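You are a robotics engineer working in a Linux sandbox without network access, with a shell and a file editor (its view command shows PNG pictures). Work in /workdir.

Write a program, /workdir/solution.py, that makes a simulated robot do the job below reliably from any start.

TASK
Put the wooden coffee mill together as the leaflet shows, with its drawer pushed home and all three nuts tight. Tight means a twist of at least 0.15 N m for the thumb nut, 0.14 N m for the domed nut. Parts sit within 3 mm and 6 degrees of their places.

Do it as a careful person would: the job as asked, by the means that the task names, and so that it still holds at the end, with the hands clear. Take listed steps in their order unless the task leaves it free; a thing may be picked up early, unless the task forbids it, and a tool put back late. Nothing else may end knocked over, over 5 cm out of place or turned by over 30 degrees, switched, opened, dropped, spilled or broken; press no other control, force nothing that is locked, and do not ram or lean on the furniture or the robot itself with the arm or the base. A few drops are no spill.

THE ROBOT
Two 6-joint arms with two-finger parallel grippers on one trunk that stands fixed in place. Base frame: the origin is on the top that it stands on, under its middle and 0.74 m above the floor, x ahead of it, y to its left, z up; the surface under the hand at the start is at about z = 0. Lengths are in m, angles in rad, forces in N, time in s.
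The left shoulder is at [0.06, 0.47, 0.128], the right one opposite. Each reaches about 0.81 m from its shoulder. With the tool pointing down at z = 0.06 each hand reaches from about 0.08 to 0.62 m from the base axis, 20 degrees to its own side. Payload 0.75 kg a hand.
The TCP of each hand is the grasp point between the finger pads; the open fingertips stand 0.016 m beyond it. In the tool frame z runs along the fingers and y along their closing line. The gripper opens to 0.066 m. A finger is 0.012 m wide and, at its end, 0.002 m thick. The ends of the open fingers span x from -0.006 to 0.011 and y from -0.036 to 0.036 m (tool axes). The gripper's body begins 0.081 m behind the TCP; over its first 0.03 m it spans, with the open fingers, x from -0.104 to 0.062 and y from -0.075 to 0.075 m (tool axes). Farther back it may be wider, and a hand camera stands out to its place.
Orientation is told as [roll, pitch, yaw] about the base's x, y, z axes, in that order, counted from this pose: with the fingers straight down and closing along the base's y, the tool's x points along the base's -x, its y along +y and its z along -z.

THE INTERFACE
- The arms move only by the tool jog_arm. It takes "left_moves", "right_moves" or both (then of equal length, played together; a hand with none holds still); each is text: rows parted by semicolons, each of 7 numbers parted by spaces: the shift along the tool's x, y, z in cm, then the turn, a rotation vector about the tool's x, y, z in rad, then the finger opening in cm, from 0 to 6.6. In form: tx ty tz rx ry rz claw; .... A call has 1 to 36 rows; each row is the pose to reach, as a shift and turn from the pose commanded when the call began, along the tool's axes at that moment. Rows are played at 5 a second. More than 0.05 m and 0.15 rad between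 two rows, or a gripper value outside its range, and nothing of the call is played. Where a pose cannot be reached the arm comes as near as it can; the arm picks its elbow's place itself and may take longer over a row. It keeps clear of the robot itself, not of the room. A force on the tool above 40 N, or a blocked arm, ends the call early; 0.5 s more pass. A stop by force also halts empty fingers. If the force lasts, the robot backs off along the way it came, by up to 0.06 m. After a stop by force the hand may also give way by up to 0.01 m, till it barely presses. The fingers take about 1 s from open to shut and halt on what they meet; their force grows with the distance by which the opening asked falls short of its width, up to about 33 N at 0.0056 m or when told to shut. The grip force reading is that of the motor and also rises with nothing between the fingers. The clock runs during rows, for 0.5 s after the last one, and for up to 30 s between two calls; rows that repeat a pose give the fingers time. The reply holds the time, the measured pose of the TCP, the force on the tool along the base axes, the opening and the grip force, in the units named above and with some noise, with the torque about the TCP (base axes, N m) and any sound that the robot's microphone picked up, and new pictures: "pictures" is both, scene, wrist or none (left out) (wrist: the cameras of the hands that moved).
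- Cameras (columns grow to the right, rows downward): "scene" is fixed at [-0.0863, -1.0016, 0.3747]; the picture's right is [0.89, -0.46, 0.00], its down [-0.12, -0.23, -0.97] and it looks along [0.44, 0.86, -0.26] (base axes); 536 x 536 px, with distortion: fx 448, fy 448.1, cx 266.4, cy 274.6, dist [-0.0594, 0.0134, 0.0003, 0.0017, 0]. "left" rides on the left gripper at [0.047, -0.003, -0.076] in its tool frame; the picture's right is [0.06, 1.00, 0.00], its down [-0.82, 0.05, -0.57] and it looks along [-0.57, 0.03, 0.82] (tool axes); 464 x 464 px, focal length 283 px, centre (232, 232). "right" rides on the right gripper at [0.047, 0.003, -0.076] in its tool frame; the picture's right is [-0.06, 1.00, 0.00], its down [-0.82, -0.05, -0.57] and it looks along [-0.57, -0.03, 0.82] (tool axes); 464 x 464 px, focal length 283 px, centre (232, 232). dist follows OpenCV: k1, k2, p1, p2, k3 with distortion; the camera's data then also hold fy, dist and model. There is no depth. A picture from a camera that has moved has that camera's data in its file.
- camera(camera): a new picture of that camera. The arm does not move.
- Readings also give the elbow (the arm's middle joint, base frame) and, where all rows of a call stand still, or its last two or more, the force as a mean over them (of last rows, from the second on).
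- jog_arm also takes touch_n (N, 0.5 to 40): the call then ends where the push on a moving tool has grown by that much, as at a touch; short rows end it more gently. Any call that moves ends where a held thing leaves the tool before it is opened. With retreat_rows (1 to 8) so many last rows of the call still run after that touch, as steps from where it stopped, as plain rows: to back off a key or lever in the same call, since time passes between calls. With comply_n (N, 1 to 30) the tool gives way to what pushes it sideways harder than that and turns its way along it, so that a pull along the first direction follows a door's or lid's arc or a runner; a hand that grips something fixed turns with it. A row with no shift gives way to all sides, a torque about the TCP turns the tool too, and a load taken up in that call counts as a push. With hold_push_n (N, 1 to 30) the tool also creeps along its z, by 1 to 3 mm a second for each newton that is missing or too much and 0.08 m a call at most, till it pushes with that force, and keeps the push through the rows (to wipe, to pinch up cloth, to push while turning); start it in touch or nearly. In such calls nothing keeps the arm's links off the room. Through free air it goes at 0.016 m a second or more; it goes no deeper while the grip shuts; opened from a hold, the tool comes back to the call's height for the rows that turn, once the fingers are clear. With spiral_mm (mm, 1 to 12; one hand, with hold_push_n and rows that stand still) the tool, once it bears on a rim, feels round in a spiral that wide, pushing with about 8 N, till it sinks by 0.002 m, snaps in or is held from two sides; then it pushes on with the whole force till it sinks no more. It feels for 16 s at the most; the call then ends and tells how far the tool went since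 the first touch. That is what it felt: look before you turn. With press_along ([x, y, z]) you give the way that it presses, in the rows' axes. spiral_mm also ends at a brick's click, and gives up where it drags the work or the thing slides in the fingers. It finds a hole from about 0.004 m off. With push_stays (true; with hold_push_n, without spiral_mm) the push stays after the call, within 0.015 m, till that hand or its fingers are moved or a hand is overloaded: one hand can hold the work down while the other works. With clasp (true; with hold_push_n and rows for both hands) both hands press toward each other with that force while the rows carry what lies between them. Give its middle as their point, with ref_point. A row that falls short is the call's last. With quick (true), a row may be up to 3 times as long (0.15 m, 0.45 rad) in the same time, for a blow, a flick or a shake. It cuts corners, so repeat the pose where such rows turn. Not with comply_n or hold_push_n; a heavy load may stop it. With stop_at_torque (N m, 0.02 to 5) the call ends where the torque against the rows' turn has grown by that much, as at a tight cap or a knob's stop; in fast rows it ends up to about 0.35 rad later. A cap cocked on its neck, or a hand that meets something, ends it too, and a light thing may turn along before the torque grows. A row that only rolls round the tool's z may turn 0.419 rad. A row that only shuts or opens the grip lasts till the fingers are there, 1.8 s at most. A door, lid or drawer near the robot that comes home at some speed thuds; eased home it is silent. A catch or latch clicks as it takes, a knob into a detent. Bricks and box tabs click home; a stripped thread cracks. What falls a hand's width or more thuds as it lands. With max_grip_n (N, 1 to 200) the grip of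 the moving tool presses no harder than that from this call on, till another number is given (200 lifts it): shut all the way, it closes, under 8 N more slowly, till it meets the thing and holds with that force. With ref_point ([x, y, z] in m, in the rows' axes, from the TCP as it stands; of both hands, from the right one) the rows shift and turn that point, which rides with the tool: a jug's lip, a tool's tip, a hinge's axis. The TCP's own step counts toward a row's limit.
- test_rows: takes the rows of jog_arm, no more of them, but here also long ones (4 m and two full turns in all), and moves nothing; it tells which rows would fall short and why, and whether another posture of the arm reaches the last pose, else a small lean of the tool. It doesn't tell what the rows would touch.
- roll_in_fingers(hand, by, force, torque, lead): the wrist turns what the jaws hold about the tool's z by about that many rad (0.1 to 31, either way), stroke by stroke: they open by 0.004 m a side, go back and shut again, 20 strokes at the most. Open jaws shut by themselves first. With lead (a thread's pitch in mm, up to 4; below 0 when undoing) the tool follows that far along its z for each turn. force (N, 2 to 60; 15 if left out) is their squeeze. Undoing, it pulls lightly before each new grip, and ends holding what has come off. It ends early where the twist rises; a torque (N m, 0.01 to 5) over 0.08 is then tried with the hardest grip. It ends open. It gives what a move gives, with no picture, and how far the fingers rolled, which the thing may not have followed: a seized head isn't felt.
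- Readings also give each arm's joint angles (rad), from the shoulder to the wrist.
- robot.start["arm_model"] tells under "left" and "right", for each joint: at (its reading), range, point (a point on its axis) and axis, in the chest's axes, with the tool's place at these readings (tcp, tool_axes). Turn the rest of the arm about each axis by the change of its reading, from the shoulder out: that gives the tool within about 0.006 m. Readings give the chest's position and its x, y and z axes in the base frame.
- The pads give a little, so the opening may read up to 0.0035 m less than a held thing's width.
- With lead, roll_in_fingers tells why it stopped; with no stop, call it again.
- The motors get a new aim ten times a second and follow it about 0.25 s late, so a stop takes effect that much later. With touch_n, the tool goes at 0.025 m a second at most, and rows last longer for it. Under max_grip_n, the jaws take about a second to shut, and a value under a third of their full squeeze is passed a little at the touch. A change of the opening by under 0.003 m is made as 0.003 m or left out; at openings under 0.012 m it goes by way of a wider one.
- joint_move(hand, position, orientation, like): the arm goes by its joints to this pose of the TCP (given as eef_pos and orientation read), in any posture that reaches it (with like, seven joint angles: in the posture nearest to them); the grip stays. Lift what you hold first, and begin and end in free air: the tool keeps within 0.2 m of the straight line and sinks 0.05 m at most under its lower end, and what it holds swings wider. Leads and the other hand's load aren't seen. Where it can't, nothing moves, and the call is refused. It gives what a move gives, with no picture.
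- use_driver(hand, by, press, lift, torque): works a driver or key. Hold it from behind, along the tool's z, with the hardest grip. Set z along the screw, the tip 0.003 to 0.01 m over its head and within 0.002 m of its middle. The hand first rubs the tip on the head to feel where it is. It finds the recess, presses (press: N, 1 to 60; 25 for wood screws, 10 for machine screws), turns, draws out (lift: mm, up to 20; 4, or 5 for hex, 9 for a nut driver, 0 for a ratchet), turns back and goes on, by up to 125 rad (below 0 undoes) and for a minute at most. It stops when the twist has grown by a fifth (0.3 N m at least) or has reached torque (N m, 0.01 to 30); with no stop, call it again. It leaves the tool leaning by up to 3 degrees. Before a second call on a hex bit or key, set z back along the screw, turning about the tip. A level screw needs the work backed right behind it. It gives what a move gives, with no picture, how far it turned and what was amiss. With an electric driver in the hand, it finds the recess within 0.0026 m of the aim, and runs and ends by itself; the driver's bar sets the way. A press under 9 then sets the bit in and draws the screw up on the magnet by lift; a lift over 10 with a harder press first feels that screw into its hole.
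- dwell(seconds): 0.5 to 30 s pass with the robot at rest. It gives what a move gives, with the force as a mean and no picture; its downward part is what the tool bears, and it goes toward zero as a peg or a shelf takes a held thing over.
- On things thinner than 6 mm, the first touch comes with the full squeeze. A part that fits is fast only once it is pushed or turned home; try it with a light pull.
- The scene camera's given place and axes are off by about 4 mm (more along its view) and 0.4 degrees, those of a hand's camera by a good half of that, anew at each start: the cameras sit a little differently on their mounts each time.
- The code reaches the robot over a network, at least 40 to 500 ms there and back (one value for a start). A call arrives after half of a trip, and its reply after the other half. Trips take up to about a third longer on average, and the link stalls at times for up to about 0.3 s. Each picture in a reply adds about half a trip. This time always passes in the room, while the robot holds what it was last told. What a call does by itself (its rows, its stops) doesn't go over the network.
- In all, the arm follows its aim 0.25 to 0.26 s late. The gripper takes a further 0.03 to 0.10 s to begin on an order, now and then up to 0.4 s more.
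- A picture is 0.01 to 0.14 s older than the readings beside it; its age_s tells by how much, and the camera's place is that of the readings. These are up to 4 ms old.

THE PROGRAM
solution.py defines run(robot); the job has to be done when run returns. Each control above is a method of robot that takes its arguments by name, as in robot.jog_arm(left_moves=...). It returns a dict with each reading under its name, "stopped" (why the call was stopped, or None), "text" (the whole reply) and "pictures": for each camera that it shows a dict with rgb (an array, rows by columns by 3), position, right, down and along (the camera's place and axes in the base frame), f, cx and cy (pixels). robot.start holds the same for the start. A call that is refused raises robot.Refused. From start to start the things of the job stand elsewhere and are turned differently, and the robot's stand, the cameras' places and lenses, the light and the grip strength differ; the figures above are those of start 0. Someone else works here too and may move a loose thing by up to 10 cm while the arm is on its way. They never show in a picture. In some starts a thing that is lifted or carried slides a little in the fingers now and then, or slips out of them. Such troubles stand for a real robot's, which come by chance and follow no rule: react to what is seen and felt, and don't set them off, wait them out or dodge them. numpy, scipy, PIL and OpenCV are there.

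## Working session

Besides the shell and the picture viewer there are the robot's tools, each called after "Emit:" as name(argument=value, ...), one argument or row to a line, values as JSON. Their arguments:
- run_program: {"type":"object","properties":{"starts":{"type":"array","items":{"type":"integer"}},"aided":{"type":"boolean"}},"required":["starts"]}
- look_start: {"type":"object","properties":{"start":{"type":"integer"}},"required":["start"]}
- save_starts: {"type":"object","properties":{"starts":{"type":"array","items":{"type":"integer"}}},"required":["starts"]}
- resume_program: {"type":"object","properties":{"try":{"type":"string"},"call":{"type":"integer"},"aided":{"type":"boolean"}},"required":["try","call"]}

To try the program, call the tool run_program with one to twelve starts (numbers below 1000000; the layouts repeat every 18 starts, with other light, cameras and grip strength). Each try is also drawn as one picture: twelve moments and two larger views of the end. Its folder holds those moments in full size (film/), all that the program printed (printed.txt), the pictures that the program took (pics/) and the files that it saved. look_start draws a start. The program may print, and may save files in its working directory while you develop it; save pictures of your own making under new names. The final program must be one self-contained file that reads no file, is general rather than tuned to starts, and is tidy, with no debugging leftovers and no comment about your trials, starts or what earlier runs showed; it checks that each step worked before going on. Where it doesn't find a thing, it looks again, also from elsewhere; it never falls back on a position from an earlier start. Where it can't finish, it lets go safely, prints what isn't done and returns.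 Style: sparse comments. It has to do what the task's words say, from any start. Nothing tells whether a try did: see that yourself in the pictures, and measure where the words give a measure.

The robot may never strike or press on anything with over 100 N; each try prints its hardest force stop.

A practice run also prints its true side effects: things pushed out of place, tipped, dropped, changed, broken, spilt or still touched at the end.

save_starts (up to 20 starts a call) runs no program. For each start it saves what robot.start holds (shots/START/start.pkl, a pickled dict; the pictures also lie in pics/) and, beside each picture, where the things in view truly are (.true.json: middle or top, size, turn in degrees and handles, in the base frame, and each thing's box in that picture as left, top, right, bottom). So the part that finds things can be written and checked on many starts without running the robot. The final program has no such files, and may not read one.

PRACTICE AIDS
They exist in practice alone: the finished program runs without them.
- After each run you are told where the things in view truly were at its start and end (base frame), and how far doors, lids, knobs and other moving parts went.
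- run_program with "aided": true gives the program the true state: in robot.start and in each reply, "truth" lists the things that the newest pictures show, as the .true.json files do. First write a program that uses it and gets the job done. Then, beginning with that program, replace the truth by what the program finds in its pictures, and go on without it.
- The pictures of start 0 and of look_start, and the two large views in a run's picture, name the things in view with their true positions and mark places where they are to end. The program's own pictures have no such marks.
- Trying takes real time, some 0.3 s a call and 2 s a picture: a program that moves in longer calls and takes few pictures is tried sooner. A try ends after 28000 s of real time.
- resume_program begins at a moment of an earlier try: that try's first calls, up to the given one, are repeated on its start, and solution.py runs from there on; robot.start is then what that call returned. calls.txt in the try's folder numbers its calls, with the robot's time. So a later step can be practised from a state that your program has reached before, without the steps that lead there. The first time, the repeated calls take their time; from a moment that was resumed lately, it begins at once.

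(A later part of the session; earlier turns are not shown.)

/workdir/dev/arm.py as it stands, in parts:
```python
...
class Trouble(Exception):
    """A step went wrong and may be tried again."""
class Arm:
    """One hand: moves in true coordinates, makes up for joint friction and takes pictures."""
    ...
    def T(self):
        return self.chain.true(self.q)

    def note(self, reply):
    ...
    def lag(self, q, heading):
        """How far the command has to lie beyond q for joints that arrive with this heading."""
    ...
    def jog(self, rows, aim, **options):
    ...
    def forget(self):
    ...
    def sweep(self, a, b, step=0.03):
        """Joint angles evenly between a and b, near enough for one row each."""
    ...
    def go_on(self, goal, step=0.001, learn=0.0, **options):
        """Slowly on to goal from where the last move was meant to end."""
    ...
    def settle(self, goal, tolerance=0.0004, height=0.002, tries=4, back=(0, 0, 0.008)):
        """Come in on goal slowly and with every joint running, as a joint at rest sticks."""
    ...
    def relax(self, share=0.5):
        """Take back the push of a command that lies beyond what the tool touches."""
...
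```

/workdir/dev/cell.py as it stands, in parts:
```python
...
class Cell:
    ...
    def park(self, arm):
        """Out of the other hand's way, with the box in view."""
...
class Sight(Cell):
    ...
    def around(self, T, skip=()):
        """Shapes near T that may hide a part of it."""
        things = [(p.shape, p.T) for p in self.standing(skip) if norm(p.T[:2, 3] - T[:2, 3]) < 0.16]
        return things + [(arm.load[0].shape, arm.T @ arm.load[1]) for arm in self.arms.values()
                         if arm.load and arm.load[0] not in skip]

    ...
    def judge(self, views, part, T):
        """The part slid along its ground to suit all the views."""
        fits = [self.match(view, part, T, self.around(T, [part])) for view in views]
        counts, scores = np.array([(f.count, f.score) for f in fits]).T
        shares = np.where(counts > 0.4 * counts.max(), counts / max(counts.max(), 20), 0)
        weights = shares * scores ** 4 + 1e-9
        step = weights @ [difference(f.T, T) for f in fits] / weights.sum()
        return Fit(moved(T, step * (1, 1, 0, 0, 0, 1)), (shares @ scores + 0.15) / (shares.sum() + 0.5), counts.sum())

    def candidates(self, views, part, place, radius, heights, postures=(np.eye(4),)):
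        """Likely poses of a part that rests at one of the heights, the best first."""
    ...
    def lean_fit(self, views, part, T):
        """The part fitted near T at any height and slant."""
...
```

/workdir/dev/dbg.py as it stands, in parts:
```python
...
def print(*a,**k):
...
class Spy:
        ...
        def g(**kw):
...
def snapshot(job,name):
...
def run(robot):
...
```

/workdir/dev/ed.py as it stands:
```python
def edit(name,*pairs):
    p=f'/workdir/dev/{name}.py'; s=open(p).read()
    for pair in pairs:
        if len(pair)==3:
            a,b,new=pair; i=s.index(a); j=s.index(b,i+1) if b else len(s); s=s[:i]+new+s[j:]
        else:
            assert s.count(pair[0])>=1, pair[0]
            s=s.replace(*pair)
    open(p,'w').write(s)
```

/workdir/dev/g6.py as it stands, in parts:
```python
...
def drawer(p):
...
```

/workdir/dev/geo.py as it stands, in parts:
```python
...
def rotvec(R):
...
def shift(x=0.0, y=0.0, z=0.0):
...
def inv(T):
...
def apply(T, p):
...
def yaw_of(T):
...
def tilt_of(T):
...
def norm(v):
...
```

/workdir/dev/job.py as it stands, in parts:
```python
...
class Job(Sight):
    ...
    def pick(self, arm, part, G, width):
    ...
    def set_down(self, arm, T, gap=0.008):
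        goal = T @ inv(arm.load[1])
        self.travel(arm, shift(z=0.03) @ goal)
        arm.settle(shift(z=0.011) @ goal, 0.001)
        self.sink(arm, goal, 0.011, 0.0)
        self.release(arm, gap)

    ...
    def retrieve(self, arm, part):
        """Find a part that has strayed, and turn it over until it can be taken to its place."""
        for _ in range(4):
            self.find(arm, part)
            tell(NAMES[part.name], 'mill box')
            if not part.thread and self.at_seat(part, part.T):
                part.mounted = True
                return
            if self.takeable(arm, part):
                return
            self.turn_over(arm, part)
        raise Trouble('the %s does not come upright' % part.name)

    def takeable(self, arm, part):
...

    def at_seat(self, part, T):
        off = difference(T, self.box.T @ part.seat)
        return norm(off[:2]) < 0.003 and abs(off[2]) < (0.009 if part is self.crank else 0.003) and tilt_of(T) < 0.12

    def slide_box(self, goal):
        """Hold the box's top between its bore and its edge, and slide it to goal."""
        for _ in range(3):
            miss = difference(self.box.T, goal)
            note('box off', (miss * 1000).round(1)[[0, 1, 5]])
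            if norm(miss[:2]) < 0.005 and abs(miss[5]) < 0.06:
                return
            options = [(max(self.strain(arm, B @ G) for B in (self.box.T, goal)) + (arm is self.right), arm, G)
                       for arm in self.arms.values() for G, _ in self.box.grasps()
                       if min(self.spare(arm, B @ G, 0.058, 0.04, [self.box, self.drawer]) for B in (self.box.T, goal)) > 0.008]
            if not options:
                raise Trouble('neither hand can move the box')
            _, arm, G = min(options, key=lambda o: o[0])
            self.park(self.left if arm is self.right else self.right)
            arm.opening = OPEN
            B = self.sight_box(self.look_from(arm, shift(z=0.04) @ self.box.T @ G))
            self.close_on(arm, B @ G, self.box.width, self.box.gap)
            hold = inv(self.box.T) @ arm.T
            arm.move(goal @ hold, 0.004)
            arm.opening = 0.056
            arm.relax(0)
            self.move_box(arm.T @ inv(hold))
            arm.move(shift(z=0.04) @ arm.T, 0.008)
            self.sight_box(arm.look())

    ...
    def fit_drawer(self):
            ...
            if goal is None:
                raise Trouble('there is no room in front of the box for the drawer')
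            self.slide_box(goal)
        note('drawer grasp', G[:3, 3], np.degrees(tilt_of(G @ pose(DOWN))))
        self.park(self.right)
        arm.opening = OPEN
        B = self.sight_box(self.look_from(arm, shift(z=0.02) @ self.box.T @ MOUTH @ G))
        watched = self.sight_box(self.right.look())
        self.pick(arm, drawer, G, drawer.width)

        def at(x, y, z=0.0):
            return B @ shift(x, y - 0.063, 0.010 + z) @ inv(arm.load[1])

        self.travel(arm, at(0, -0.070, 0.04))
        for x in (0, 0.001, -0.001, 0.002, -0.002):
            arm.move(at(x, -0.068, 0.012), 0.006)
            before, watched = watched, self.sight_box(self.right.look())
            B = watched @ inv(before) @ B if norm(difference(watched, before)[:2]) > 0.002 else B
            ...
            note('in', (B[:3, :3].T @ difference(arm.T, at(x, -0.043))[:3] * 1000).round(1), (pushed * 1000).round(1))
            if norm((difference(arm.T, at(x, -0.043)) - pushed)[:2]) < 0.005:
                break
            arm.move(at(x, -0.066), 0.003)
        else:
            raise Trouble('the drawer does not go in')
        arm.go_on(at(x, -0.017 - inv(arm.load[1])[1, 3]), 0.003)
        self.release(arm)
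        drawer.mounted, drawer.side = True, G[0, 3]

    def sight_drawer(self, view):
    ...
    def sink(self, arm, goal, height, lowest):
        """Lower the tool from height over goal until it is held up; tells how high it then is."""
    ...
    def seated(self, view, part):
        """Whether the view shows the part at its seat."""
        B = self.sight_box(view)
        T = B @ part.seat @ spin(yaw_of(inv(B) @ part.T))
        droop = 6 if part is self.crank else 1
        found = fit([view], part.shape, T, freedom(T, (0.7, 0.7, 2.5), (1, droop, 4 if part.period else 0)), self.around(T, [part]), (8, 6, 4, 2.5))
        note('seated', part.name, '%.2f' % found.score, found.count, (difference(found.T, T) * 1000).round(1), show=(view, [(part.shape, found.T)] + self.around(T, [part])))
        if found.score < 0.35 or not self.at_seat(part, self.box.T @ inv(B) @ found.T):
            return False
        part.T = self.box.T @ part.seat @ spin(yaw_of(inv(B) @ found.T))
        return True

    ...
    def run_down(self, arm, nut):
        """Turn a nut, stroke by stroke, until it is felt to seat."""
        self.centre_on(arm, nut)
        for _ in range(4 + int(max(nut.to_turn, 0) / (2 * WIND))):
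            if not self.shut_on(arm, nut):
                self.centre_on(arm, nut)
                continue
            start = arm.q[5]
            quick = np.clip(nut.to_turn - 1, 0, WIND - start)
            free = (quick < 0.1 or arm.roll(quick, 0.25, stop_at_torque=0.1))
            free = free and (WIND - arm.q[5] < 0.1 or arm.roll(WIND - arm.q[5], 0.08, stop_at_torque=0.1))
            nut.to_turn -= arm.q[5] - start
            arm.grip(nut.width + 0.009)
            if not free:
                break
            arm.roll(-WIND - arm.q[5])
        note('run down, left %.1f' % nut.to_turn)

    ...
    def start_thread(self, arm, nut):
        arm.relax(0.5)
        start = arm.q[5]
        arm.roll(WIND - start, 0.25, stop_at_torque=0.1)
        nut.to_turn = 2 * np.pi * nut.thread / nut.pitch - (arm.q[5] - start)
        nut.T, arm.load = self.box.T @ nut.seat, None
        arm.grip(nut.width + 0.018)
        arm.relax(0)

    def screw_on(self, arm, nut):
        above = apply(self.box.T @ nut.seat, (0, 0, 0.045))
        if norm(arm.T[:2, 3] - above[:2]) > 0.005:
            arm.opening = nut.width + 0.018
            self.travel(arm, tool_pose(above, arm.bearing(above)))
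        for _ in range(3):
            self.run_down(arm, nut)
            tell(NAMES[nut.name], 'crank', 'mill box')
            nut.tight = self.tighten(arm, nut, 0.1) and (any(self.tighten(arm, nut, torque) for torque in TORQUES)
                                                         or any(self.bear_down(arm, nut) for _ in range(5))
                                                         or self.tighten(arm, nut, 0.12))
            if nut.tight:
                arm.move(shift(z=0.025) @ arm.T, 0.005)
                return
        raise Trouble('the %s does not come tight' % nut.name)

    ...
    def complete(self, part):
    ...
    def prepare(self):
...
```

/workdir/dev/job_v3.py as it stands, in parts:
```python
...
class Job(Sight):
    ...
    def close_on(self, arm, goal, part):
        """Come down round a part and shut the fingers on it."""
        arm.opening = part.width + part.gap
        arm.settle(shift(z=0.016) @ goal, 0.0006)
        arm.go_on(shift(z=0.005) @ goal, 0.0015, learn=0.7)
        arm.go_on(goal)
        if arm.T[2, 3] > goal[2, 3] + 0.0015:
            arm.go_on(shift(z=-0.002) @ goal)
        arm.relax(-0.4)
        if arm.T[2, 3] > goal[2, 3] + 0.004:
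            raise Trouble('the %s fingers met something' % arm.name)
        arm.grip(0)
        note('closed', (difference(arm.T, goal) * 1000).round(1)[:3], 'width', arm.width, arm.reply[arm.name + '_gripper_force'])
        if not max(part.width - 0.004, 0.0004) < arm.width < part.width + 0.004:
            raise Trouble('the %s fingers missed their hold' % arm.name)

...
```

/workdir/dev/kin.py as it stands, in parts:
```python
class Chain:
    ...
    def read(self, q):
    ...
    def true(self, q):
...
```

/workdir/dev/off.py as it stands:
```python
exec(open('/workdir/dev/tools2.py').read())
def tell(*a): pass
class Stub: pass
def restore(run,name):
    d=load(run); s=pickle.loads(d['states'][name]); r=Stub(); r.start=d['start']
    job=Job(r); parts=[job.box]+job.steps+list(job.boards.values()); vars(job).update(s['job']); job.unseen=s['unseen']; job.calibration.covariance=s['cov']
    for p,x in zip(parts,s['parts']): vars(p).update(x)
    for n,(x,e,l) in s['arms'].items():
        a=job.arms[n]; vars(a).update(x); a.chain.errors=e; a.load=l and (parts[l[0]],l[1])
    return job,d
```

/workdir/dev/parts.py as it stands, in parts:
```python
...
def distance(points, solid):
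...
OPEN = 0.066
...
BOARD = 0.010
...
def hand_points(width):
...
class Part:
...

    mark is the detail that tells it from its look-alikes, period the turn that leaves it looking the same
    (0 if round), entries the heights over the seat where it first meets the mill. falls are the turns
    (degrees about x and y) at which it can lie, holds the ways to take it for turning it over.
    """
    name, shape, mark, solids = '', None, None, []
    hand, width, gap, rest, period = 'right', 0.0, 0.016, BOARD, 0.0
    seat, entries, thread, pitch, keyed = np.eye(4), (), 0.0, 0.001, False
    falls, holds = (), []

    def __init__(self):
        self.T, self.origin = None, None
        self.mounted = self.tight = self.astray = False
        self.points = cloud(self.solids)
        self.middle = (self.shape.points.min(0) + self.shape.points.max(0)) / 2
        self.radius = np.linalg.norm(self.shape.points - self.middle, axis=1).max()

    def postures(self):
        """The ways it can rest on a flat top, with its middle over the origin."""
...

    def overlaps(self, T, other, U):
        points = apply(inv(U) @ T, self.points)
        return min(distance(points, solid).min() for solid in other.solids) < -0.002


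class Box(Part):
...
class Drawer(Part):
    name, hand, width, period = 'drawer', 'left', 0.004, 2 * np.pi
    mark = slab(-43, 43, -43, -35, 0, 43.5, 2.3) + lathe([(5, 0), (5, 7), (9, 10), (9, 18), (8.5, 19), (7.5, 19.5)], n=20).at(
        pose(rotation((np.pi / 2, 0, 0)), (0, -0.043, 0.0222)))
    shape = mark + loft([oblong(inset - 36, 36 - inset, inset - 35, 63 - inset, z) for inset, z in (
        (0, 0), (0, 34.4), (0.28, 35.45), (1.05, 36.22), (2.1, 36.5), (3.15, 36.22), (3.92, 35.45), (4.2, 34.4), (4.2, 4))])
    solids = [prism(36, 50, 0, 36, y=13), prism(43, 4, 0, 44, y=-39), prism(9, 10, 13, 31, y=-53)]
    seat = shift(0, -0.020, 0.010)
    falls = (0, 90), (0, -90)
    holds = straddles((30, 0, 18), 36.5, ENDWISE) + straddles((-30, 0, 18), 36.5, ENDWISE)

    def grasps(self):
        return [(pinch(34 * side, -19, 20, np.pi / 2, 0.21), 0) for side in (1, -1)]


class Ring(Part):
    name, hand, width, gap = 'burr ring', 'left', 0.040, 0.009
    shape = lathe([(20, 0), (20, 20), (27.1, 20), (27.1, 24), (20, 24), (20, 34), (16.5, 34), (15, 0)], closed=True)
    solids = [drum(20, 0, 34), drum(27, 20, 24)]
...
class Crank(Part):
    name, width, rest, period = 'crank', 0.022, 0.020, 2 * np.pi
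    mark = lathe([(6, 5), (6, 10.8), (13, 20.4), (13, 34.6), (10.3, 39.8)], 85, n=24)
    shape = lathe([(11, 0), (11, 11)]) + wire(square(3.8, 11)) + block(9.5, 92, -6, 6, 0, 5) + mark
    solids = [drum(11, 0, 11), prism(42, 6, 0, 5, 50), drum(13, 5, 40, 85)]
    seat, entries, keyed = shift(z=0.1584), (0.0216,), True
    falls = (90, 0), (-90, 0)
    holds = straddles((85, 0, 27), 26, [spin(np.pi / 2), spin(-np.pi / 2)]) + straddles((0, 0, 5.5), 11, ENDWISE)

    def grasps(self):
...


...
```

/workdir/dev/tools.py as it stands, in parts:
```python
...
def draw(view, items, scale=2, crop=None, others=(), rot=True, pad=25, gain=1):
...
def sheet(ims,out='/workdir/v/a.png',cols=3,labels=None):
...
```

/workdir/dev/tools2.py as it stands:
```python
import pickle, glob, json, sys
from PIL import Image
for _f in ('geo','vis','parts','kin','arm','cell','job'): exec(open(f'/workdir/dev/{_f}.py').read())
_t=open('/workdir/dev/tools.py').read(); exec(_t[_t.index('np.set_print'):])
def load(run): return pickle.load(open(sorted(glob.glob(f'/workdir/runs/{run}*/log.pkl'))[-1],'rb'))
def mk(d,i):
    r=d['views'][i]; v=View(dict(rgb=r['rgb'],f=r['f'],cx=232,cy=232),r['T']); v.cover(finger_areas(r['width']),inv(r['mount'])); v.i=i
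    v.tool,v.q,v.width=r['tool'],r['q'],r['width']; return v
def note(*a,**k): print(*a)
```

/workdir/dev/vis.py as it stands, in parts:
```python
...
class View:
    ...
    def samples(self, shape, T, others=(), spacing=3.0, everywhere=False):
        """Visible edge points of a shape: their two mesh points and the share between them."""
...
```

```bash
cd /workdir; cat > dev/x1.py <<'E'
exec(open('dev/ed.py').read())
edit('job',
("""        arm.settle(shift(z=0.011) @ goal, 0.001)
        self.sink(arm, goal, 0.011, 0.0)
""","""        arm.settle(shift(z=0.016) @ goal, 0.0006)
        arm.go_on(shift(z=0.005) @ goal, 0.0015, learn=0.7)
        arm.go_on(goal)
"""),
("""            if not part.thread and self.at_seat(part, part.T):
                part.mounted = True
                return
            if self.takeable(arm, part):
""","""            part.mounted = part.engaged(inv(self.box.T @ part.seat) @ part.T)
            if part.mounted or self.takeable(arm, part):
"""),
("    def at_seat(self, part, T):","    def slide_box(self, goal):",""),
("not self.at_seat(part, self.box.T @ inv(B) @ found.T):","not part.seated(inv(B @ part.seat) @ found.T):"),
("        self.pick(arm, drawer, G, drawer.width)\n","        drawer.side = G[0, 3]\n        self.pick(arm, drawer, G, drawer.width)\n"),
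("        drawer.mounted, drawer.side = True, G[0, 3]\n","        drawer.mounted = True\n"),
("        nut.to_turn = 2 * np.pi * nut.thread / nut.pitch - (arm.q[5] - start)\n","        nut.to_turn -= arm.q[5] - start\n"),
("        arm.relax(0.5)\n        start = arm.q[5]\n","        arm.relax(0.5)\n        start, nut.to_turn = arm.q[5], 2 * np.pi * nut.thread / nut.pitch\n"),
("        raise Trouble('the %s does not come tight' % nut.name)","        nut.mounted = False\n        raise Trouble('the %s does not come tight' % nut.name)"),
("""        above = apply(self.box.T @ nut.seat, (0, 0, 0.045))
        if norm(arm.T[:2, 3] - above[:2]) > 0.005:
""","""        above = apply(self.box.T @ nut.seat, (0, 0, 0.045))
        nut.to_turn = max(nut.to_turn, 2 * np.pi * (inv(self.box.T @ nut.seat) @ nut.T)[2, 3] / nut.pitch)
        nut.T = self.box.T @ nut.seat
        if norm(arm.T[:2, 3] - above[:2]) > 0.005:
"""),
)
edit('parts',
("    falls, holds = (), []\n","    falls, holds, play = (), [], 0.003\n"),
("        self.mounted = self.tight = self.astray = False\n","        self.mounted = self.tight = self.astray = False\n        self.to_turn = 0.0\n"),
("    def overlaps(self, T, other, U):",'''    def seated(self, off):
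        """Whether it is in its place, given its pose in the frame of its seat."""
        return norm(off[:2, 3]) < 0.003 and abs(off[2, 3]) < self.play and tilt_of(off) < 0.12

    def engaged(self, off):
        """Whether it is so far on that the step goes on without taking it up again."""
        if self.thread:
            return norm(off[:2, 3]) < 0.003 and abs(off[2, 3]) < self.thread + 0.003 and tilt_of(off) < 0.2
        return self.seated(off)

    def overlaps(self, T, other, U):'''),
("    seat = shift(0, -0.020, 0.010)\n    falls = (0, 90), (0, -90)\n","    seat, side = shift(0, -0.020, 0.010), 0.034\n    falls = (0, 90), (0, -90)\n"),
("""0.21), 0) for side in (1, -1)]
""","""0.21), 0) for side in (1, -1)]

    def engaged(self, off):
        x, y, z = apply(off, (0, 0.063, 0))
        return abs(x) < 0.004 and y > -0.032 and abs(z) < 0.006 and abs(yaw_of(off)) < 0.15
"""),
("    falls = (90, 0), (-90, 0)\n","    falls, play = ((90, 0), (-90, 0)), 0.009\n"),
)
E
python3 dev/x1.py
cat > dev/m7.py <<'E'
DROP=dict(parts=None,seed=1,again=1)
def main(job,robot):
    if job.box.T is None: job.prepare(); snapshot(job,'cal')
    rng=np.random.default_rng(int(abs(job.box.T[0,3])*1e6)+DROP['seed']); dropped=[]
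    _follow=Arm.follow
    def follow(self,path,*a,**k):
        if self.load and len(path)>9 and k.get('hold',2)==2 and not a and 'learn' not in k and dropped.count(self.load[0])<DROP['again'] and (DROP['parts'] is None or self.load[0].name in DROP['parts']):
            part,grip=self.load; dropped.append(part)
            aims=[b+self.lag(b,np.sign(b-a)) for a,b in zip(path,path[1:])]; aims=self.sweep(self.aim,aims[0],0.045)[1:-1]+aims
            n=min(len(aims),31); k=int(rng.integers(n//4,n)); aims=(aims+aims[-1:]*5)[:k+5]; origin=inv(self.chain.read(self.aim)); w=self.width
            rows=[' '.join('%.4f'%v for v in np.r_[D[:3,3]*100,rotvec(D[:3,:3]),0 if i<k else min(6.6,w*100+1.5)]) for i,D in enumerate(origin@self.chain.read(q) for q in aims)]
            self.load=None; self.jog(rows,aims[-1]); self.forget(); part.T=self.T@grip; self.opening=min(OPEN,w+0.015)
            print('DROP',part.name,'row',k,'of',n,(self.chain.true(aims[k])@grip)[:3,3].round(3))
            raise Trouble('dropped')
        return _follow(self,path,*a,**k)
    Arm.follow=follow
    for k,part in enumerate(job.steps):
        if k<getattr(job,'done',0): continue
        job.complete(part); job.done=k+1
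        snapshot(job,'done%d'%k)
    for arm in job.arms.values(): job.park(arm)
    tell('')
E
./b m5; export OMP_NUM_THREADS=1
cat > dev/w3.py <<'E'
exec(open('/workdir/dev/off.py').read())
import time
def tst(run,state,k,idx,place):
    job,d=restore(run,state); part=job.steps[k]; part.T=None; views=[mk(d,i) for i in idx]; t0=time.time()
    f=job.candidates(views,part,place,0.17,(0.0,BOARD),part.postures())
    print(run,part.name,'%.1fs'%(time.time()-t0)); 
    for x in f[:6]: print('  %.2f'%x.score,x.count,apply(x.T,part.middle),np.degrees(tilt_of(x.T)).round())
    t0=time.time(); g=job.lean_fit(views,part,f[0].T); print('  lean %.2f'%g.score,apply(g.T,part.middle),np.degrees(tilt_of(g.T)).round(),'%.1fs'%(time.time()-t0))
    part.T=f[0].T; part.astray=True; return job,part,[draw(v,[(part.shape,part.T)],3,'auto') for v in views if len(v.samples(part.shape,part.T)[0])>10]
job,part,a=tst('037_start42','done0',1,range(48,52),(0.3,0.1,0))
print(job.takeable(job.left,part))
job,part,b=tst('037_start43','done2',3,range(58,62),(0.2,0.1,0))
print(job.takeable(job.left,part))
sheet(a+b,cols=4)
E
python3 dev/w3.py
```

```text
ok 2047 lines
037_start42 burr ring 34.6s
  0.69 54.0 [ 0.3612 -0.0594  0.0362] 125.0
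  0.61 375.0 [0.4193 0.0111 0.017 ] 180.0
  0.58 303.0 [0.4103 0.0141 0.027 ] 180.0
  0.52 24.0 [ 0.3672 -0.0624  0.017 ] 0.0
  0.43 297.0 [0.3955 0.0181 0.0362] 125.0
  0.43 320.0 [0.405  0.0153 0.027 ] 0.0
  lean 0.72 [ 0.3598 -0.0579  0.0377] 124.0 0.5s
False
037_start43 hopper 32.1s
  0.68 1028.0 [0.1802 0.1117 0.0312] 66.0
  0.65 1019.0 [0.1802 0.1118 0.0312] 66.0
  0.52 1043.0 [0.1805 0.1136 0.0412] 66.0
  0.46 1055.0 [0.1798 0.1154 0.0412] 66.0
  0.38 1074.0 [0.1761 0.1105 0.0312] 66.0
  0.36 1008.0 [0.1789 0.1013 0.0412] 66.0
  lean 0.68 [0.1802 0.1117 0.0304] 67.0 1.6s
plan hopper cost 0.57 yaw [-66.  -8.] lean 11.0
True
```

```bash
cd /workdir; cat > dev/x1.py <<'E'
exec(open('dev/ed.py').read())
edit('cell',
("""        shares = np.where(counts > 0.4 * counts.max(), counts / max(counts.max(), 20), 0)
""","""        shares = counts / [max(len(view.samples(part.shape, T, everywhere=True)[0]), 20) for view in views]
        shares[shares < 0.4] = 0
"""))
E
python3 dev/x1.py; export OMP_NUM_THREADS=1; python3 dev/w3.py; sed -i 's/^job,part,a=/job,part,a=/' dev/w3.py; ./b m7
```

```text
037_start42 burr ring 32.8s
  0.59 375.0 [0.4193 0.0111 0.017 ] 180.0
  0.59 303.0 [0.4103 0.0141 0.027 ] 180.0
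  0.43 297.0 [0.3955 0.0181 0.0362] 125.0
  0.43 320.0 [0.405  0.0154 0.027 ] 0.0
  0.42 322.0 [0.4054 0.0176 0.0262] 125.0
  0.42 348.0 [0.4081 0.0135 0.0245] 70.0
  lean 0.60 [0.4188 0.0113 0.0168] 178.0 0.5s
False
037_start43 hopper 35.3s
  0.68 1028.0 [0.1802 0.1118 0.0312] 66.0
  0.66 1019.0 [0.1802 0.1118 0.0312] 66.0
  0.52 1043.0 [0.1806 0.1136 0.0412] 66.0
  0.46 1055.0 [0.1799 0.1154 0.0412] 66.0
  0.38 1074.0 [0.1761 0.1105 0.0312] 66.0
  0.36 1008.0 [0.1789 0.101  0.0412] 66.0
  lean 0.69 [0.1802 0.1117 0.0304] 67.0 1.7s
plan hopper cost 0.57 yaw [-66.  -8.] lean 11.0
True
ok 2062 lines
```

View /workdir/v/a.png

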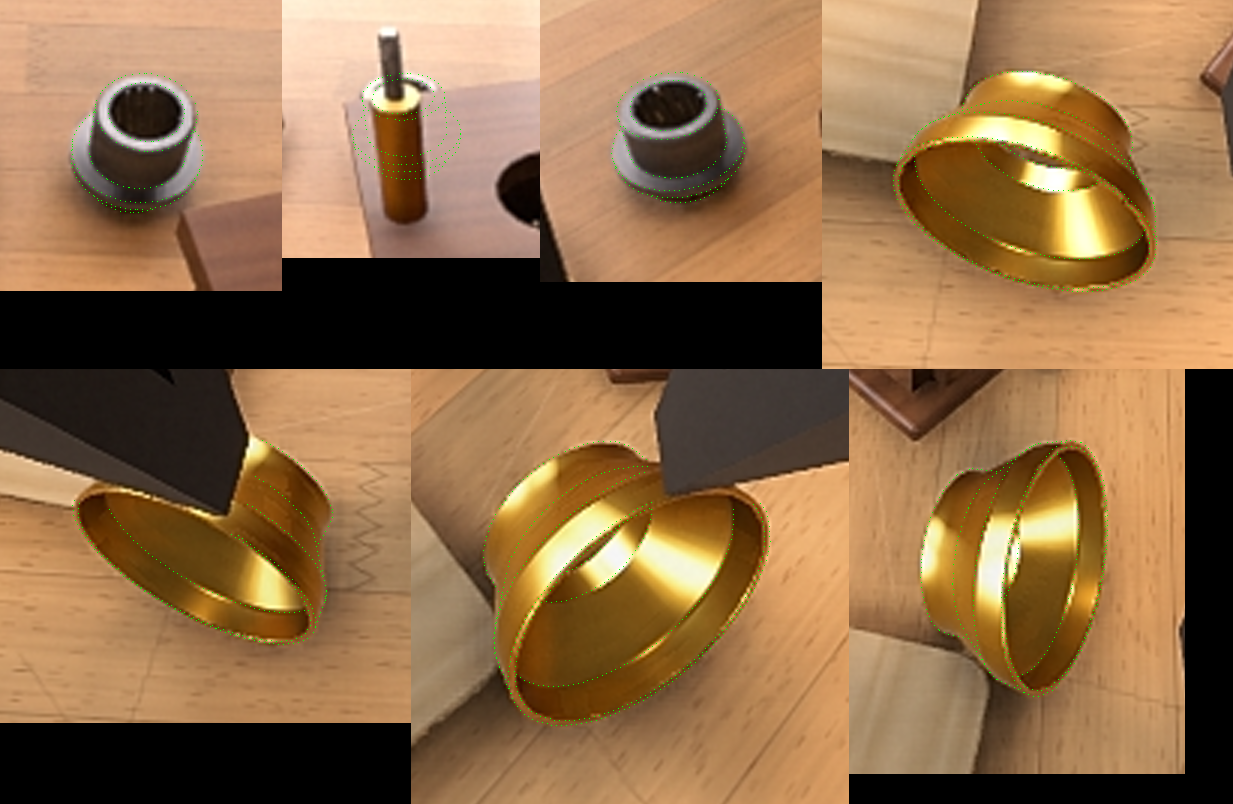

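```bash
cd /workdir; cat > dev/x1.py <<'E'
exec(open('dev/ed.py').read())
edit('cell',
("if norm(p.T[:2, 3] - T[:2, 3]) < 0.16]","if norm(p.T[:2, 3] - T[:2, 3]) < 0.13 + p.radius]"))
s=open('q').read()
s=s.replace("        elif k in('survey'","        elif k in('inspect','scan','turn'): out(l)\n        elif k in('survey'").replace("l.startswith(('TRUTH','== STATE'","l.startswith(('== STATE'").replace("        if k=='plan'","        if l.startswith('TRUTH'):\n            if prev=='inspect' or prev=='Trouble': out('   '+re.sub(r'TRUTH |mill box.*?(; |$)','',l))\n        elif k=='plan'").replace("        else: out(l)\n","        else: out(l)\n        prev=k or l.split(' ')[0]\n")
open('q','w').write(s)
E
python3 dev/x1.py; ./b m7
```

```text
ok 2062 lines
```

Emit:
run_program(
  starts=[37],
  aided=true,
)

```text
start 37: the program ran to its end; ended at 1047 s after 368 calls; force stops 0; side effects: none; picture: runs/038_start37/film.png
truly, at the start (base frame, m): mill box middle [0.231, -0.03, 0.077], turned -102.0 degrees; grounds drawer middle [0.279, 0.267, 0.031], turned -89.0 degrees; burr ring middle [0.395, 0.285, 0.027], turned -89.0 degrees; burr shaft middle [0.382, 0.184, 0.075], turned -89.0 degrees; brass hopper middle [0.253, 0.132, 0.027], turned -89.0 degrees; shaft bridge middle [0.417, -0.333, 0.026], turned -89.0 degrees; notched collar middle [0.298, -0.424, 0.015], turned -89.0 degrees; mill crank middle [0.339, -0.327, 0.04], turned -89.0 degrees; domed nut middle [0.237, -0.375, 0.02], turned -89.0 degrees; thumb nut middle [0.246, -0.255, 0.016], turned -89.0 degrees; thumb nut middle [0.246, -0.315, 0.016], turned -89.0 degrees; mill parts board middle [0.321, 0.203, 0.012], turned -89.0 degrees; mill fittings board middle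 [0.327, -0.334, 0.011], turned -89.0 degrees; box mill leaflet middle [0.578, -0.438, 0.133], turned -92.0 degrees
truly, at the end (base frame, m): mill box middle [0.248, -0.056, 0.077], turned -111.0 degrees; grounds drawer middle [0.228, -0.048, 0.031], turned -110.0 degrees; burr ring middle [0.248, -0.056, 0.092], turned 162.0 degrees; burr shaft middle [0.235, 0.038, 0.01], turned 45.0 degrees; brass hopper middle [0.247, 0.14, 0.027], turned -84.0 degrees; shaft bridge middle [0.417, -0.333, 0.026], turned -89.0 degrees; notched collar middle [0.298, -0.424, 0.015], turned -89.0 degrees; mill crank middle [0.339, -0.327, 0.04], turned -89.0 degrees; domed nut middle [0.237, -0.375, 0.02], turned -89.0 degrees; thumb nut middle [0.246, -0.255, 0.016], turned -89.0 degrees; thumb nut middle [0.246, -0.315, 0.016], turned -89.0 degrees; mill fittings board middle [0.327, -0.334, 0.011], turned -89.0 degrees; mill parts board middle [0.324, 0.202, 0.012], turned -89.0 degrees; box mill leaflet middle [0.578, -0.438, 0.133], turned -92.0 degrees
truly, parts that move: pink cake box front wall turns from 90 (shut) to 0 (open) degrees: 0 at the start, 0 to 0 on the way, 0 at the end; pink cake box right front ear turns from 90 (shut) to 0 (open) degrees: -0 at the start, -0 to -0 on the way, -0 at the end
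```

```bash
cd /workdir; ./q 038
```

```text
## 038_start37
[75] scan drawer [0.32 0.24] 0.58 0.47 0.43 0.43 0.40
[81] inspect drawer 3 0.53/0.53 1239.0 tilt 0 [288. 271. 32.]
   grounds drawer [-300 -15 31] 13/0
   off off refind0.54
DROP drawer row 14 of 19 [ 0.127 -0.006 0.115]
Trouble with the drawer: dropped.
   grounds drawer [ 9 -127 25] -1/6
[119] inspect drawer 3 0.44/0.56 1013.0 tilt 6 [131. -15. 26.]
   grounds drawer [ 9 -127 25] -1/6
   load0.52 in out43.7 out0.4
[162] scan burr ring [0.32 0.24] 0.69 0.60 0.44 0.41 0.40
[168] inspect burr ring 3 0.66/0.65 925.0 tilt 0 [403. 289. 27.]
   burr ring [-368 17 27] 22/0
   |168 ring |168 ring
DROP burr ring row 19 of 22 [0.258 0.015 0.177]
Trouble with the burr ring: dropped.
   burr ring [-209 1 34] 35/69
[191] inspect burr ring 3 0.34/0.42 279.0 tilt 134 [ 259. -116. 122.]
[199] scan burr ring [0.3187 0.1445] 0.58 0.56 0.51 0.47 0.36
[205] inspect burr ring 3 0.57/0.62 822.0 tilt 68 [340. 138. 33.]
   burr ring [-206 13 34] 48/69
   |205 ring |205 ring load0.51 s5.5 load0.51 load0.54 s7.8 load0.52 load0.53 s9.3 load0.52 load0.54 s10.2 slid load0.50 |279 ring load0.51 s-0.4
[304] scan burr shaft [0.32 0.24] 0.70 0.62 0.59 0.43 0.39
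[310] inspect burr shaft 3 0.66/0.67 561.0 tilt 0 [392. 186. 75.]
   burr shaft [-271 42 75] 14/0
   |310 shaft |310 shaft
DROP burr shaft row 5 of 9 [0.3 0.054 0.105]
Trouble with the burr shaft: dropped.
   burr shaft [-89 -48 10] 32/96
[332] inspect burr shaft 3 0.35/0.35 213.0 tilt 96 [246. -88. 105.]
[340] scan burr shaft [0.3116 0.0982] 0.56 0.46 0.45 0.45 0.44
[346] inspect burr shaft 3 0.54/0.54 455.0 tilt 96 [244. 42. 10.]
   burr shaft [-83 -46 10] 156/97
Trouble with the burr shaft: the burr shaft lies where the fingers cannot take it.
   burr shaft [-83 -46 10] 156/97
[356] inspect burr shaft 3 0.56/0.55 414.0 tilt 96 [244. 42. 10.]
   burr shaft [-83 -46 10] 156/97
Trouble with the burr shaft: the burr shaft lies where the fingers cannot take it.
   burr shaft [-83 -46 10] 156/97
[366] inspect burr shaft 3 0.56/0.55 415.0 tilt 96 [244. 42. 10.]
   burr shaft [-83 -46 10] 156/97
Trouble with the burr shaft: the burr shaft lies where the fingers cannot take it.
   burr shaft [-83 -46 10] 156/97
Traceback (most recent call last):
<run_path>.Trouble: the burr shaft is not done
   grip 33.3 END box [0.248, -0.056] -111/0; shaft [-83 -46 10] 156/97
```

```bash
cd /workdir; awk '/^\[205\] inspect/,/^\[295\]/' runs/038_start37/out.txt | sed 's/  */ /g' | cut -c1-170
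```

```text
[205] inspect burr ring 3 0.57/0.62 822.0 tilt 68 [340. 138. 33.] <29 v77>
 TRUTH mill box [0.246, -0.054] -111/0; burr ring [-206 13 34] 48/69
[205] plan burr ring cost 0.93 yaw [ 24. -66.] lean 20.0
[205] plan burr ring cost 0.93 yaw [ 24. -66.] lean 20.0
[207] refind burr ring 0.71 [ 1.1 -0.7 0.7 2.5] <30 v80>
[209] refind burr ring 0.64 [-0.4 0.3 0.1 0.1] <31 v81>
[217] closed [3.2 0.4 0.2] width 0.0394 32.4
[219] load 0.59/0.61 409 [ -0.3 1.5 0.6 -35.5 12.9 -0. ] <32 v82>
[221] load 0.49/0.51 411 [ -0.1 1.7 0.4 -41.7 16.7 -0. ] <33 v83>
[221] box 0.68 585 [-0.4 0.9 -0. 1.4] <34 v83>
[223] load 0.55/0.55 411 [ -0.2 1.8 0.5 -45.4 13.7 0. ] <35 v84>
[223] box 0.78 464 [ 0.2 0.3 -0.1 1.2] <36 v84>
[231] sunk to 5.5 [ 0.6 -2.3 -18.1 -13.5 -13.6]
[235] load 0.50/0.51 404 [ 1.7 1.5 -0.5 -29.4 82.8 0. ] <37 v85>
[235] box 0.67 598 [-0.1 -0.2 0.2 -0.2] <38 v85>
[237] load 0.53/0.54 404 [ 1.2 1.4 0.1 -33. 64.1 0. ] <39 v86>
[237] box 0.79 469 [-0.1 0.1 0.2 -0.3] <40 v86>
[245] sunk to 7.8 [ 0.2 -2.4 -11.8 -16.8 -10.9]
[249] load 0.52/0.52 404 [ 2.9 1.3 -1.2 -25.2 123.3 -0. ] <41 v87>
[249] box 0.67 579 [ 0.2 -0.2 0. 0.5] <42 v87>
[251] load 0.52/0.53 400 [ 1.8 1.1 -0. -23.7 90.9 -0. ] <43 v88>
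[251] box 0.80 479 [0.1 0.4 0.1 1.4] <44 v88>
[260] sunk to 9.3 [ 0.8 -3.4 -22.2 -17.3 -12.4]
[264] load 0.50/0.52 406 [ 3.1 1.2 -1. -20.4 131.1 -0. ] <45 v89>
[264] box 0.67 574 [ 0.1 -0.4 0.1 0.1] <46 v89>
[266] load 0.52/0.54 402 [ 2.5 1.2 -0.4 -25.6 112.7 0. ] <47 v90>
[266] box 0.79 469 [ 0.1 0.5 -0.1 0.3] <48 v90>
[275] sunk to 10.2 [ 0.6 -2.7 -19.7 -17.1 -11.7]
[279] load 0.27/0.50 412 [ 2.9 0.5 -1.6 -0.3 70.6 0. ] [ 5.8 1.5 -2.8 -40.5 234.7 0.7] <49 v91>
[279] box 0.66 575 [-0.2 -0.4 -0.3 0. ] <50 v91>
[279] plan burr ring cost 0.37 yaw [ 31. -95.] lean 34.0
[281] load 0.51/0.51 400 [ 5.2 1.3 -2. -34.6 224.1 1.2] <51 v92>
[281] box 0.73 426 [ 0.1 0.1 -0.3 -1.3] <52 v92>
[292] sunk to -0.4 [ -1. -2.8 -26.3 -3.4 -6.3]
[296] box 0.73 552 [ 2. -2.2 -0.1 -6.2] <53 v93>
[296] seated burr ring 0.64 373 [-0.7 -0.1 -0.3 -0.8 4.6 0. ] <54 v93>
 TRUTH mill box [0.248, -0.056] -111/0; burr ring [ 0 0 92] 273/0
== STATE done1 call 296 t None
[304] scan burr shaft [0.32 0.24] 0.70 0.62 0.59 0.43 0.39
[310] inspect burr shaft 3 0.66/0.67 561.0 tilt 0 [392. 186. 75.] <55 v98>
 TRUTH mill box [0.248, -0.056] -111/0; burr shaft [-271 42 75] 14/0
[310] plan burr shaft cost 0.30 yaw [-50. -66.] lean 20.0
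[310] plan burr shaft cost 0.30 yaw [-50. -66.] lean 20.0
[312] refind burr shaft 0.67 [-0.6 0.3 -0.5 27.7] <56 v101>
[314] refind burr shaft 0.74 [ 0.2 -0.1 0.1 -151.4] <57 v102>
[319] closed [-1.5 1.2 -0.4] width 0.0101 33.3
[321] load 0.63/0.66 241 [ -2.4 0.4 0.3 -4.7 -23.6 -3.1] [ -2.5 0.4 0.2 49.8 -29.9 157.9] <58 v103>
DROP burr shaft row 5 of 9 [0.3 0.054 0.105]
Trouble with the burr shaft: dropped.
 TRUTH mill box [0.248, -0.056] -111/0; burr shaft [-89 -48 10] 32/96
[326] find box 0.65 457 [ 0. -1.2 0.3 -3.6] <59 v104>
[332] box 0.66 508 [-0.4 -0.4 0.3 -1.1] <60 v105>
[332] inspect burr shaft 3 0.35/0.35 213.0 tilt 96 [246. -88. 105.] <61 v105>
[340] scan burr shaft [0.3116 0.0982] 0.56 0.46 0.45 0.45 0.44
[346] inspect burr shaft 3 0.54/0.54 455.0 tilt 96 [244. 42. 10.] <62 v112>
 TRUTH mill box [0.248, -0.056] -111/0; burr shaft [-83 -46 10] 156/97
Trouble with the burr shaft: the burr shaft lies where the fingers cannot take it.
 TRUTH mill box [0.248, -0.056] -111/0; burr shaft [-83 -46 10] 156/97
[350] find box 0.66 449 [0.4 0.5 0.3 3.1] <63 v115>
[356] inspect burr shaft 3 0.56/0.55 414.0 tilt 96 [244. 42. 10.] <64 v116>
 TRUTH mill box [0.248, -0.056] -111/0; burr shaft [-83 -46 10] 156/97
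Trouble with the burr shaft: the burr shaft lies where the fingers cannot take it.
 TRUTH mill box [0.248, -0.056] -111/0; burr shaft [-83 -46 10] 156/97
[360] find box 0.67 451 [-0.4 -0.1 0.2 -2.4] <65 v119>
[366] inspect burr shaft 3 0.56/0.55 415.0 tilt 96 [244. 42. 10.] <66 v120>
 TRUTH mill box [0.248, -0.056] -111/0; burr shaft [-83 -46 10] 156/97
Trouble with the burr shaft: the burr shaft lies where the fingers cannot take it.
 TRUTH mill box [0.248, -0.056] -111/0; burr shaft [-83 -46 10] 156/97
Traceback (most recent call last):
 File "solution.py", line 2038, in run
 try: main(job,SPY[0])
 ~~~~^^^^^^^^^^^^
 File "solution.py", line 2059, in main
 job.complete(part); job.done=k+1
 ~~~~~~~~~~~~^^^^^^
 File "solution.py", line 1962, in complete
 raise Trouble('the %s is not done' % part.name)
<run_path>.Trouble: the burr shaft is not done
```

```bash
cd /workdir; ./s 038 x3 c4 30 31 32 33 35 39 47 v82:130,190,340,400
```

```text
(no output)
```

View /workdir/v/a.png

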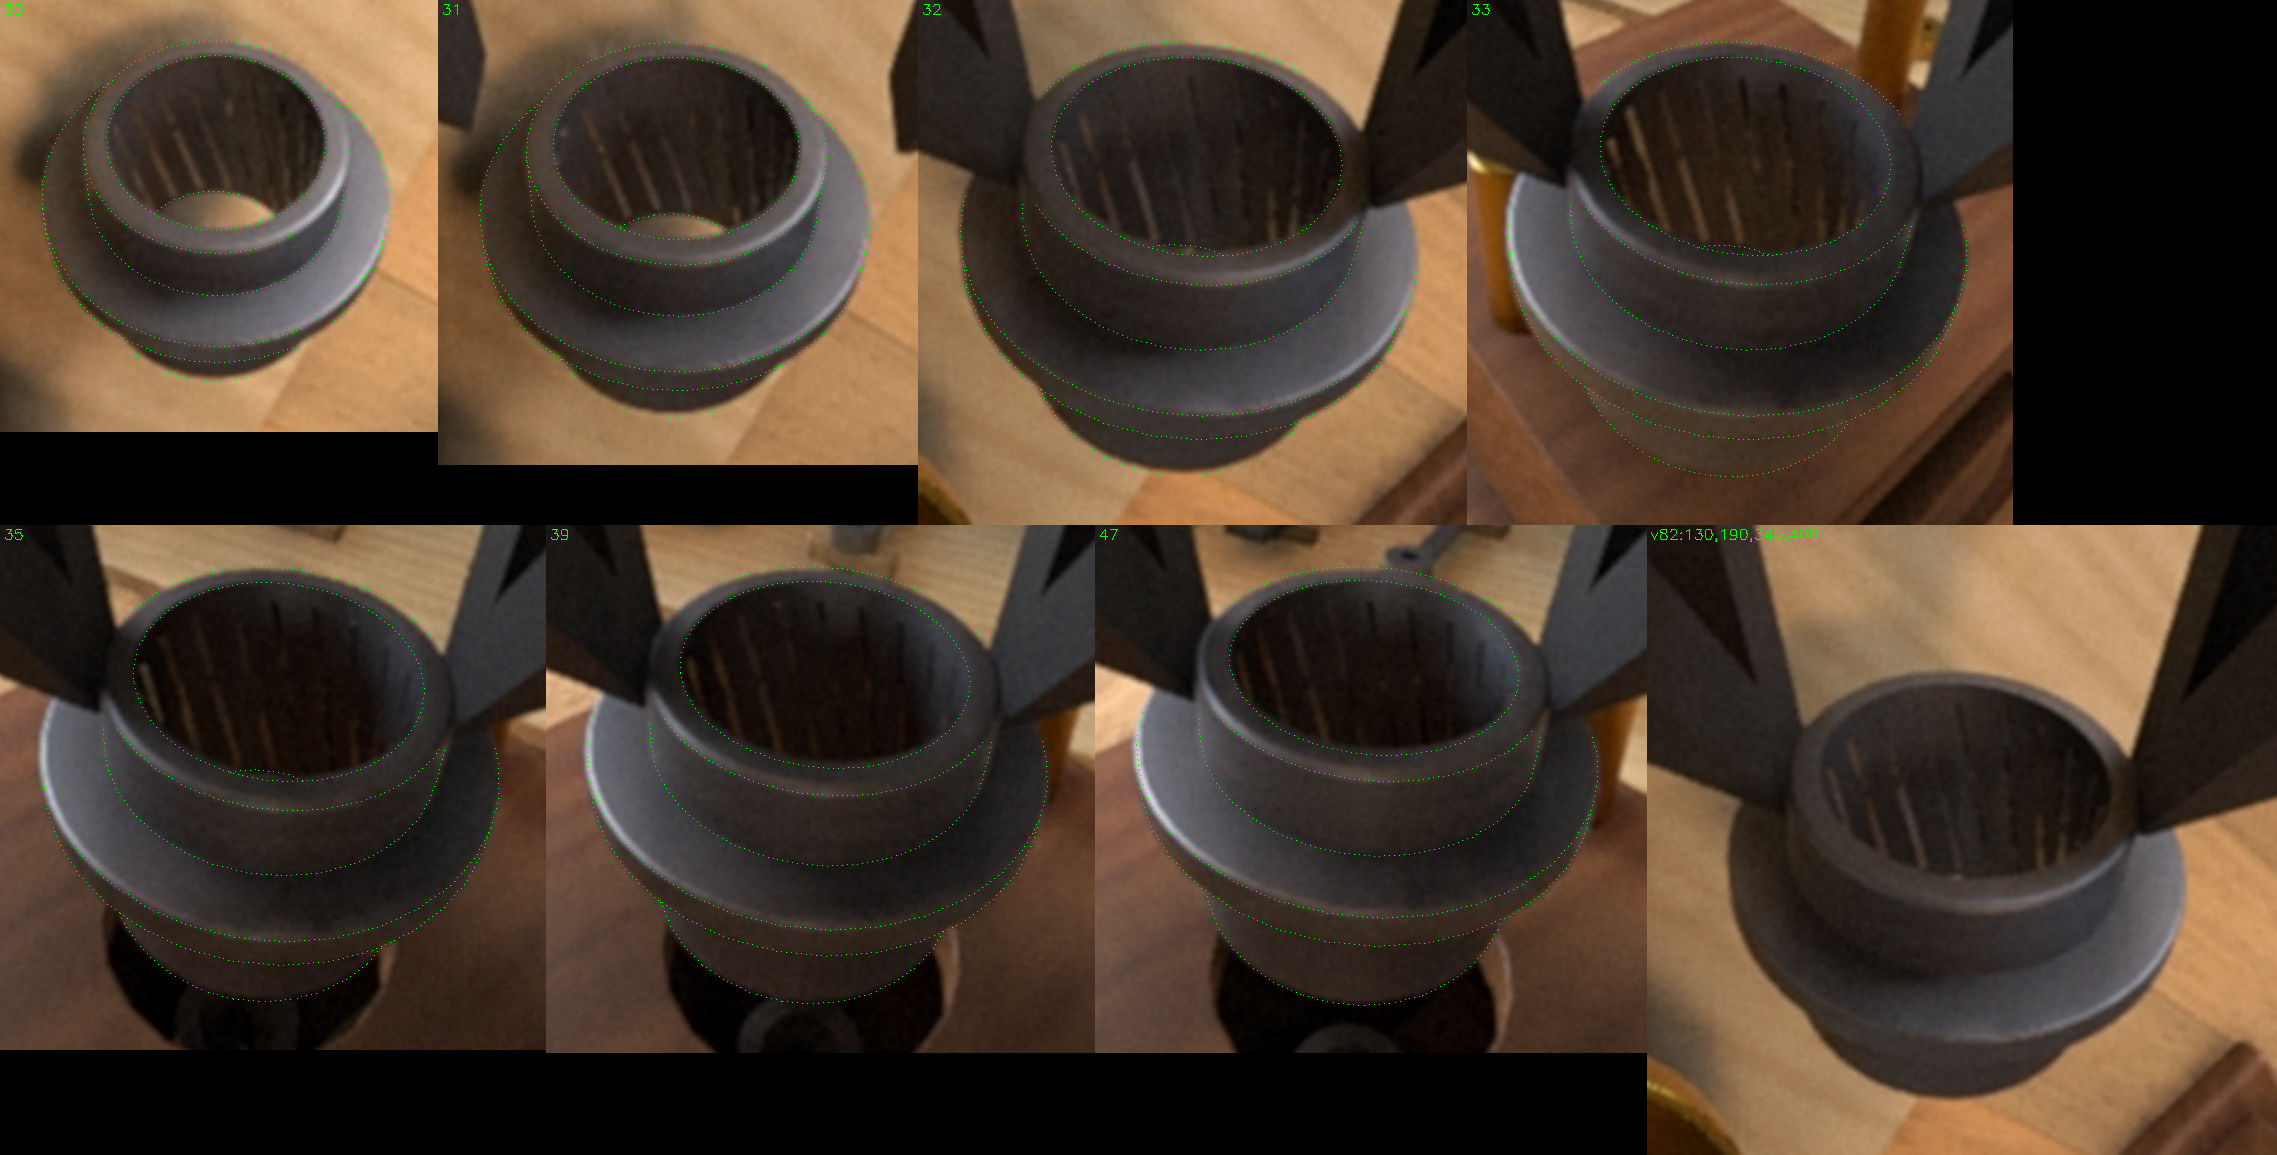

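```bash
cd /workdir; export OMP_NUM_THREADS=1; cat > dev/w4.py <<'E'
exec(open('/workdir/dev/off.py').read())
job,d=restore('038','done0'); arm=job.left; ring=job.steps[1]
for c,k in ((231,36),(245,40),(260,44),(292,52)):
    arm.note(d['log'][c-1][2]); job.box.T=d['shown'][k][1][0][1]
    P=hand_points(0.04); W=apply(inv(job.box.T)@arm.T,P); D=np.array([distance(W,s) for s in Box.solids]); i,j=np.unravel_index(D.argmin(),D.shape)
    print(c,'room %.1f'%(D.min()*1000),'solid',i,'hand point',(P[j]*1000).round(), d['log'][c-1][2]['left_ft_force'])
E
python3 dev/w4.py
cat > dev/w5.py <<'E'
exec(open('/workdir/dev/off.py').read())
import cProfile,pstats
job,d=restore('037_start43','done2'); part=job.steps[3]; part.T=None; views=[mk(d,i) for i in range(58,62)]
cProfile.run("f=job.candidates(views,part,(0.2,0.1),0.17,(0.0,BOARD),part.postures())",'/tmp/p'); pstats.Stats('/tmp/p').sort_stats('tottime').print_stats(8)
print([(round(x.score,2),x.T[:3,3]) for x in f[:3]])
E
python3 dev/w5.py | tail -16 | cut -c1-150
```

```text
231 room 8.5 solid 3 hand point [ 17.  38. -20.] [4.5, -8.4, 16.4]
245 room 7.6 solid 5 hand point [ 18.  41. -27.] [2.2, -3.8, 14.1]
260 room 6.7 solid 5 hand point [ 18.  41. -27.] [1.7, -2.6, 18.7]
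292 room 6.3 solid 2 hand point [10. 22. 16.] [1.9, -0.7, 15.0]

   Ordered by: internal time
   List reduced from 232 to 8 due to restriction <8>

   ncalls  tottime  percall  cumtime  percall filename:lineno(function)
        6    7.852    1.309   15.167    2.528 <string>:250(search)
      960    2.463    0.003    4.752    0.005 <string>:268(<genexpr>)
    34932    1.745    0.000    1.745    0.000 {method 'astype' of 'numpy.ndarray' objects}
    12311    0.901    0.000    0.901    0.000 {method 'reduce' of 'numpy.ufunc' objects}
     3048    0.805    0.000    0.805    0.000 {method 'nonzero' of 'numpy.ndarray' objects}
     8672    0.724    0.000    1.278    0.000 <string>:95(<genexpr>)
      800    0.707    0.001    3.200    0.004 <string>:85(hidden)


[(np.float64(0.68), array([0.1947, 0.1076, 0.0246])), (np.float64(0.66), array([0.1947, 0.1077, 0.0246])), (np.float64(0.52), array([0.1951, 0.1096, 0
```

```bash
cd /workdir; export OMP_NUM_THREADS=1; cat > dev/w4.py <<'E'
exec(open('/workdir/dev/off.py').read())
job,d=restore('038','done0'); arm=job.left; ring=job.steps[1]
for c,k in ((231,36),(245,40),(260,44),(275,48),(292,52)):
    arm.note(d['log'][c-1][2]); job.box.T=d['shown'][k][1][0][1]
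    print(c,[(apply(inv(arm.T)@job.box.T,p)*1000).round(1) for p in ((-0.05,0,0.153),(-0.05,0,0.134))],[np.round(d['log'][i][2]['left_ft_force'][2]) for i in range(c-7,c)])
E
python3 dev/w4.py; ./s 038 x2 c2 g2 v83 v84
```

```text
231 [array([ 24.1,  32.6, -40.2]), array([ 31.3,  33.6, -22.6])] [np.float64(-0.0), np.float64(3.0), np.float64(0.0), np.float64(2.0), np.float64(6.0), np.float64(13.0), np.float64(16.0)]
245 [array([ 22.4,  34. , -38.2]), array([ 30.5,  34.7, -21. ])] [np.float64(3.0), np.float64(3.0), np.float64(3.0), np.float64(4.0), np.float64(3.0), np.float64(11.0), np.float64(14.0)]
260 [array([ 21.6,  34.6, -37.3]), array([ 30.3,  35.2, -20.4])] [np.float64(3.0), np.float64(2.0), np.float64(3.0), np.float64(4.0), np.float64(8.0), np.float64(15.0), np.float64(19.0)]
275 [array([ 21.7,  34.5, -37.2]), array([ 30.7,  35.1, -20.4])] [np.float64(3.0), np.float64(3.0), np.float64(2.0), np.float64(3.0), np.float64(5.0), np.float64(9.0), np.float64(16.0)]
292 [array([ 19.3,  10.3, -53.4]), array([ 30.1,  11. , -37.8])] [np.float64(4.0), np.float64(3.0), np.float64(3.0), np.float64(2.0), np.float64(6.0), np.float64(11.0), np.float64(15.0)]
```

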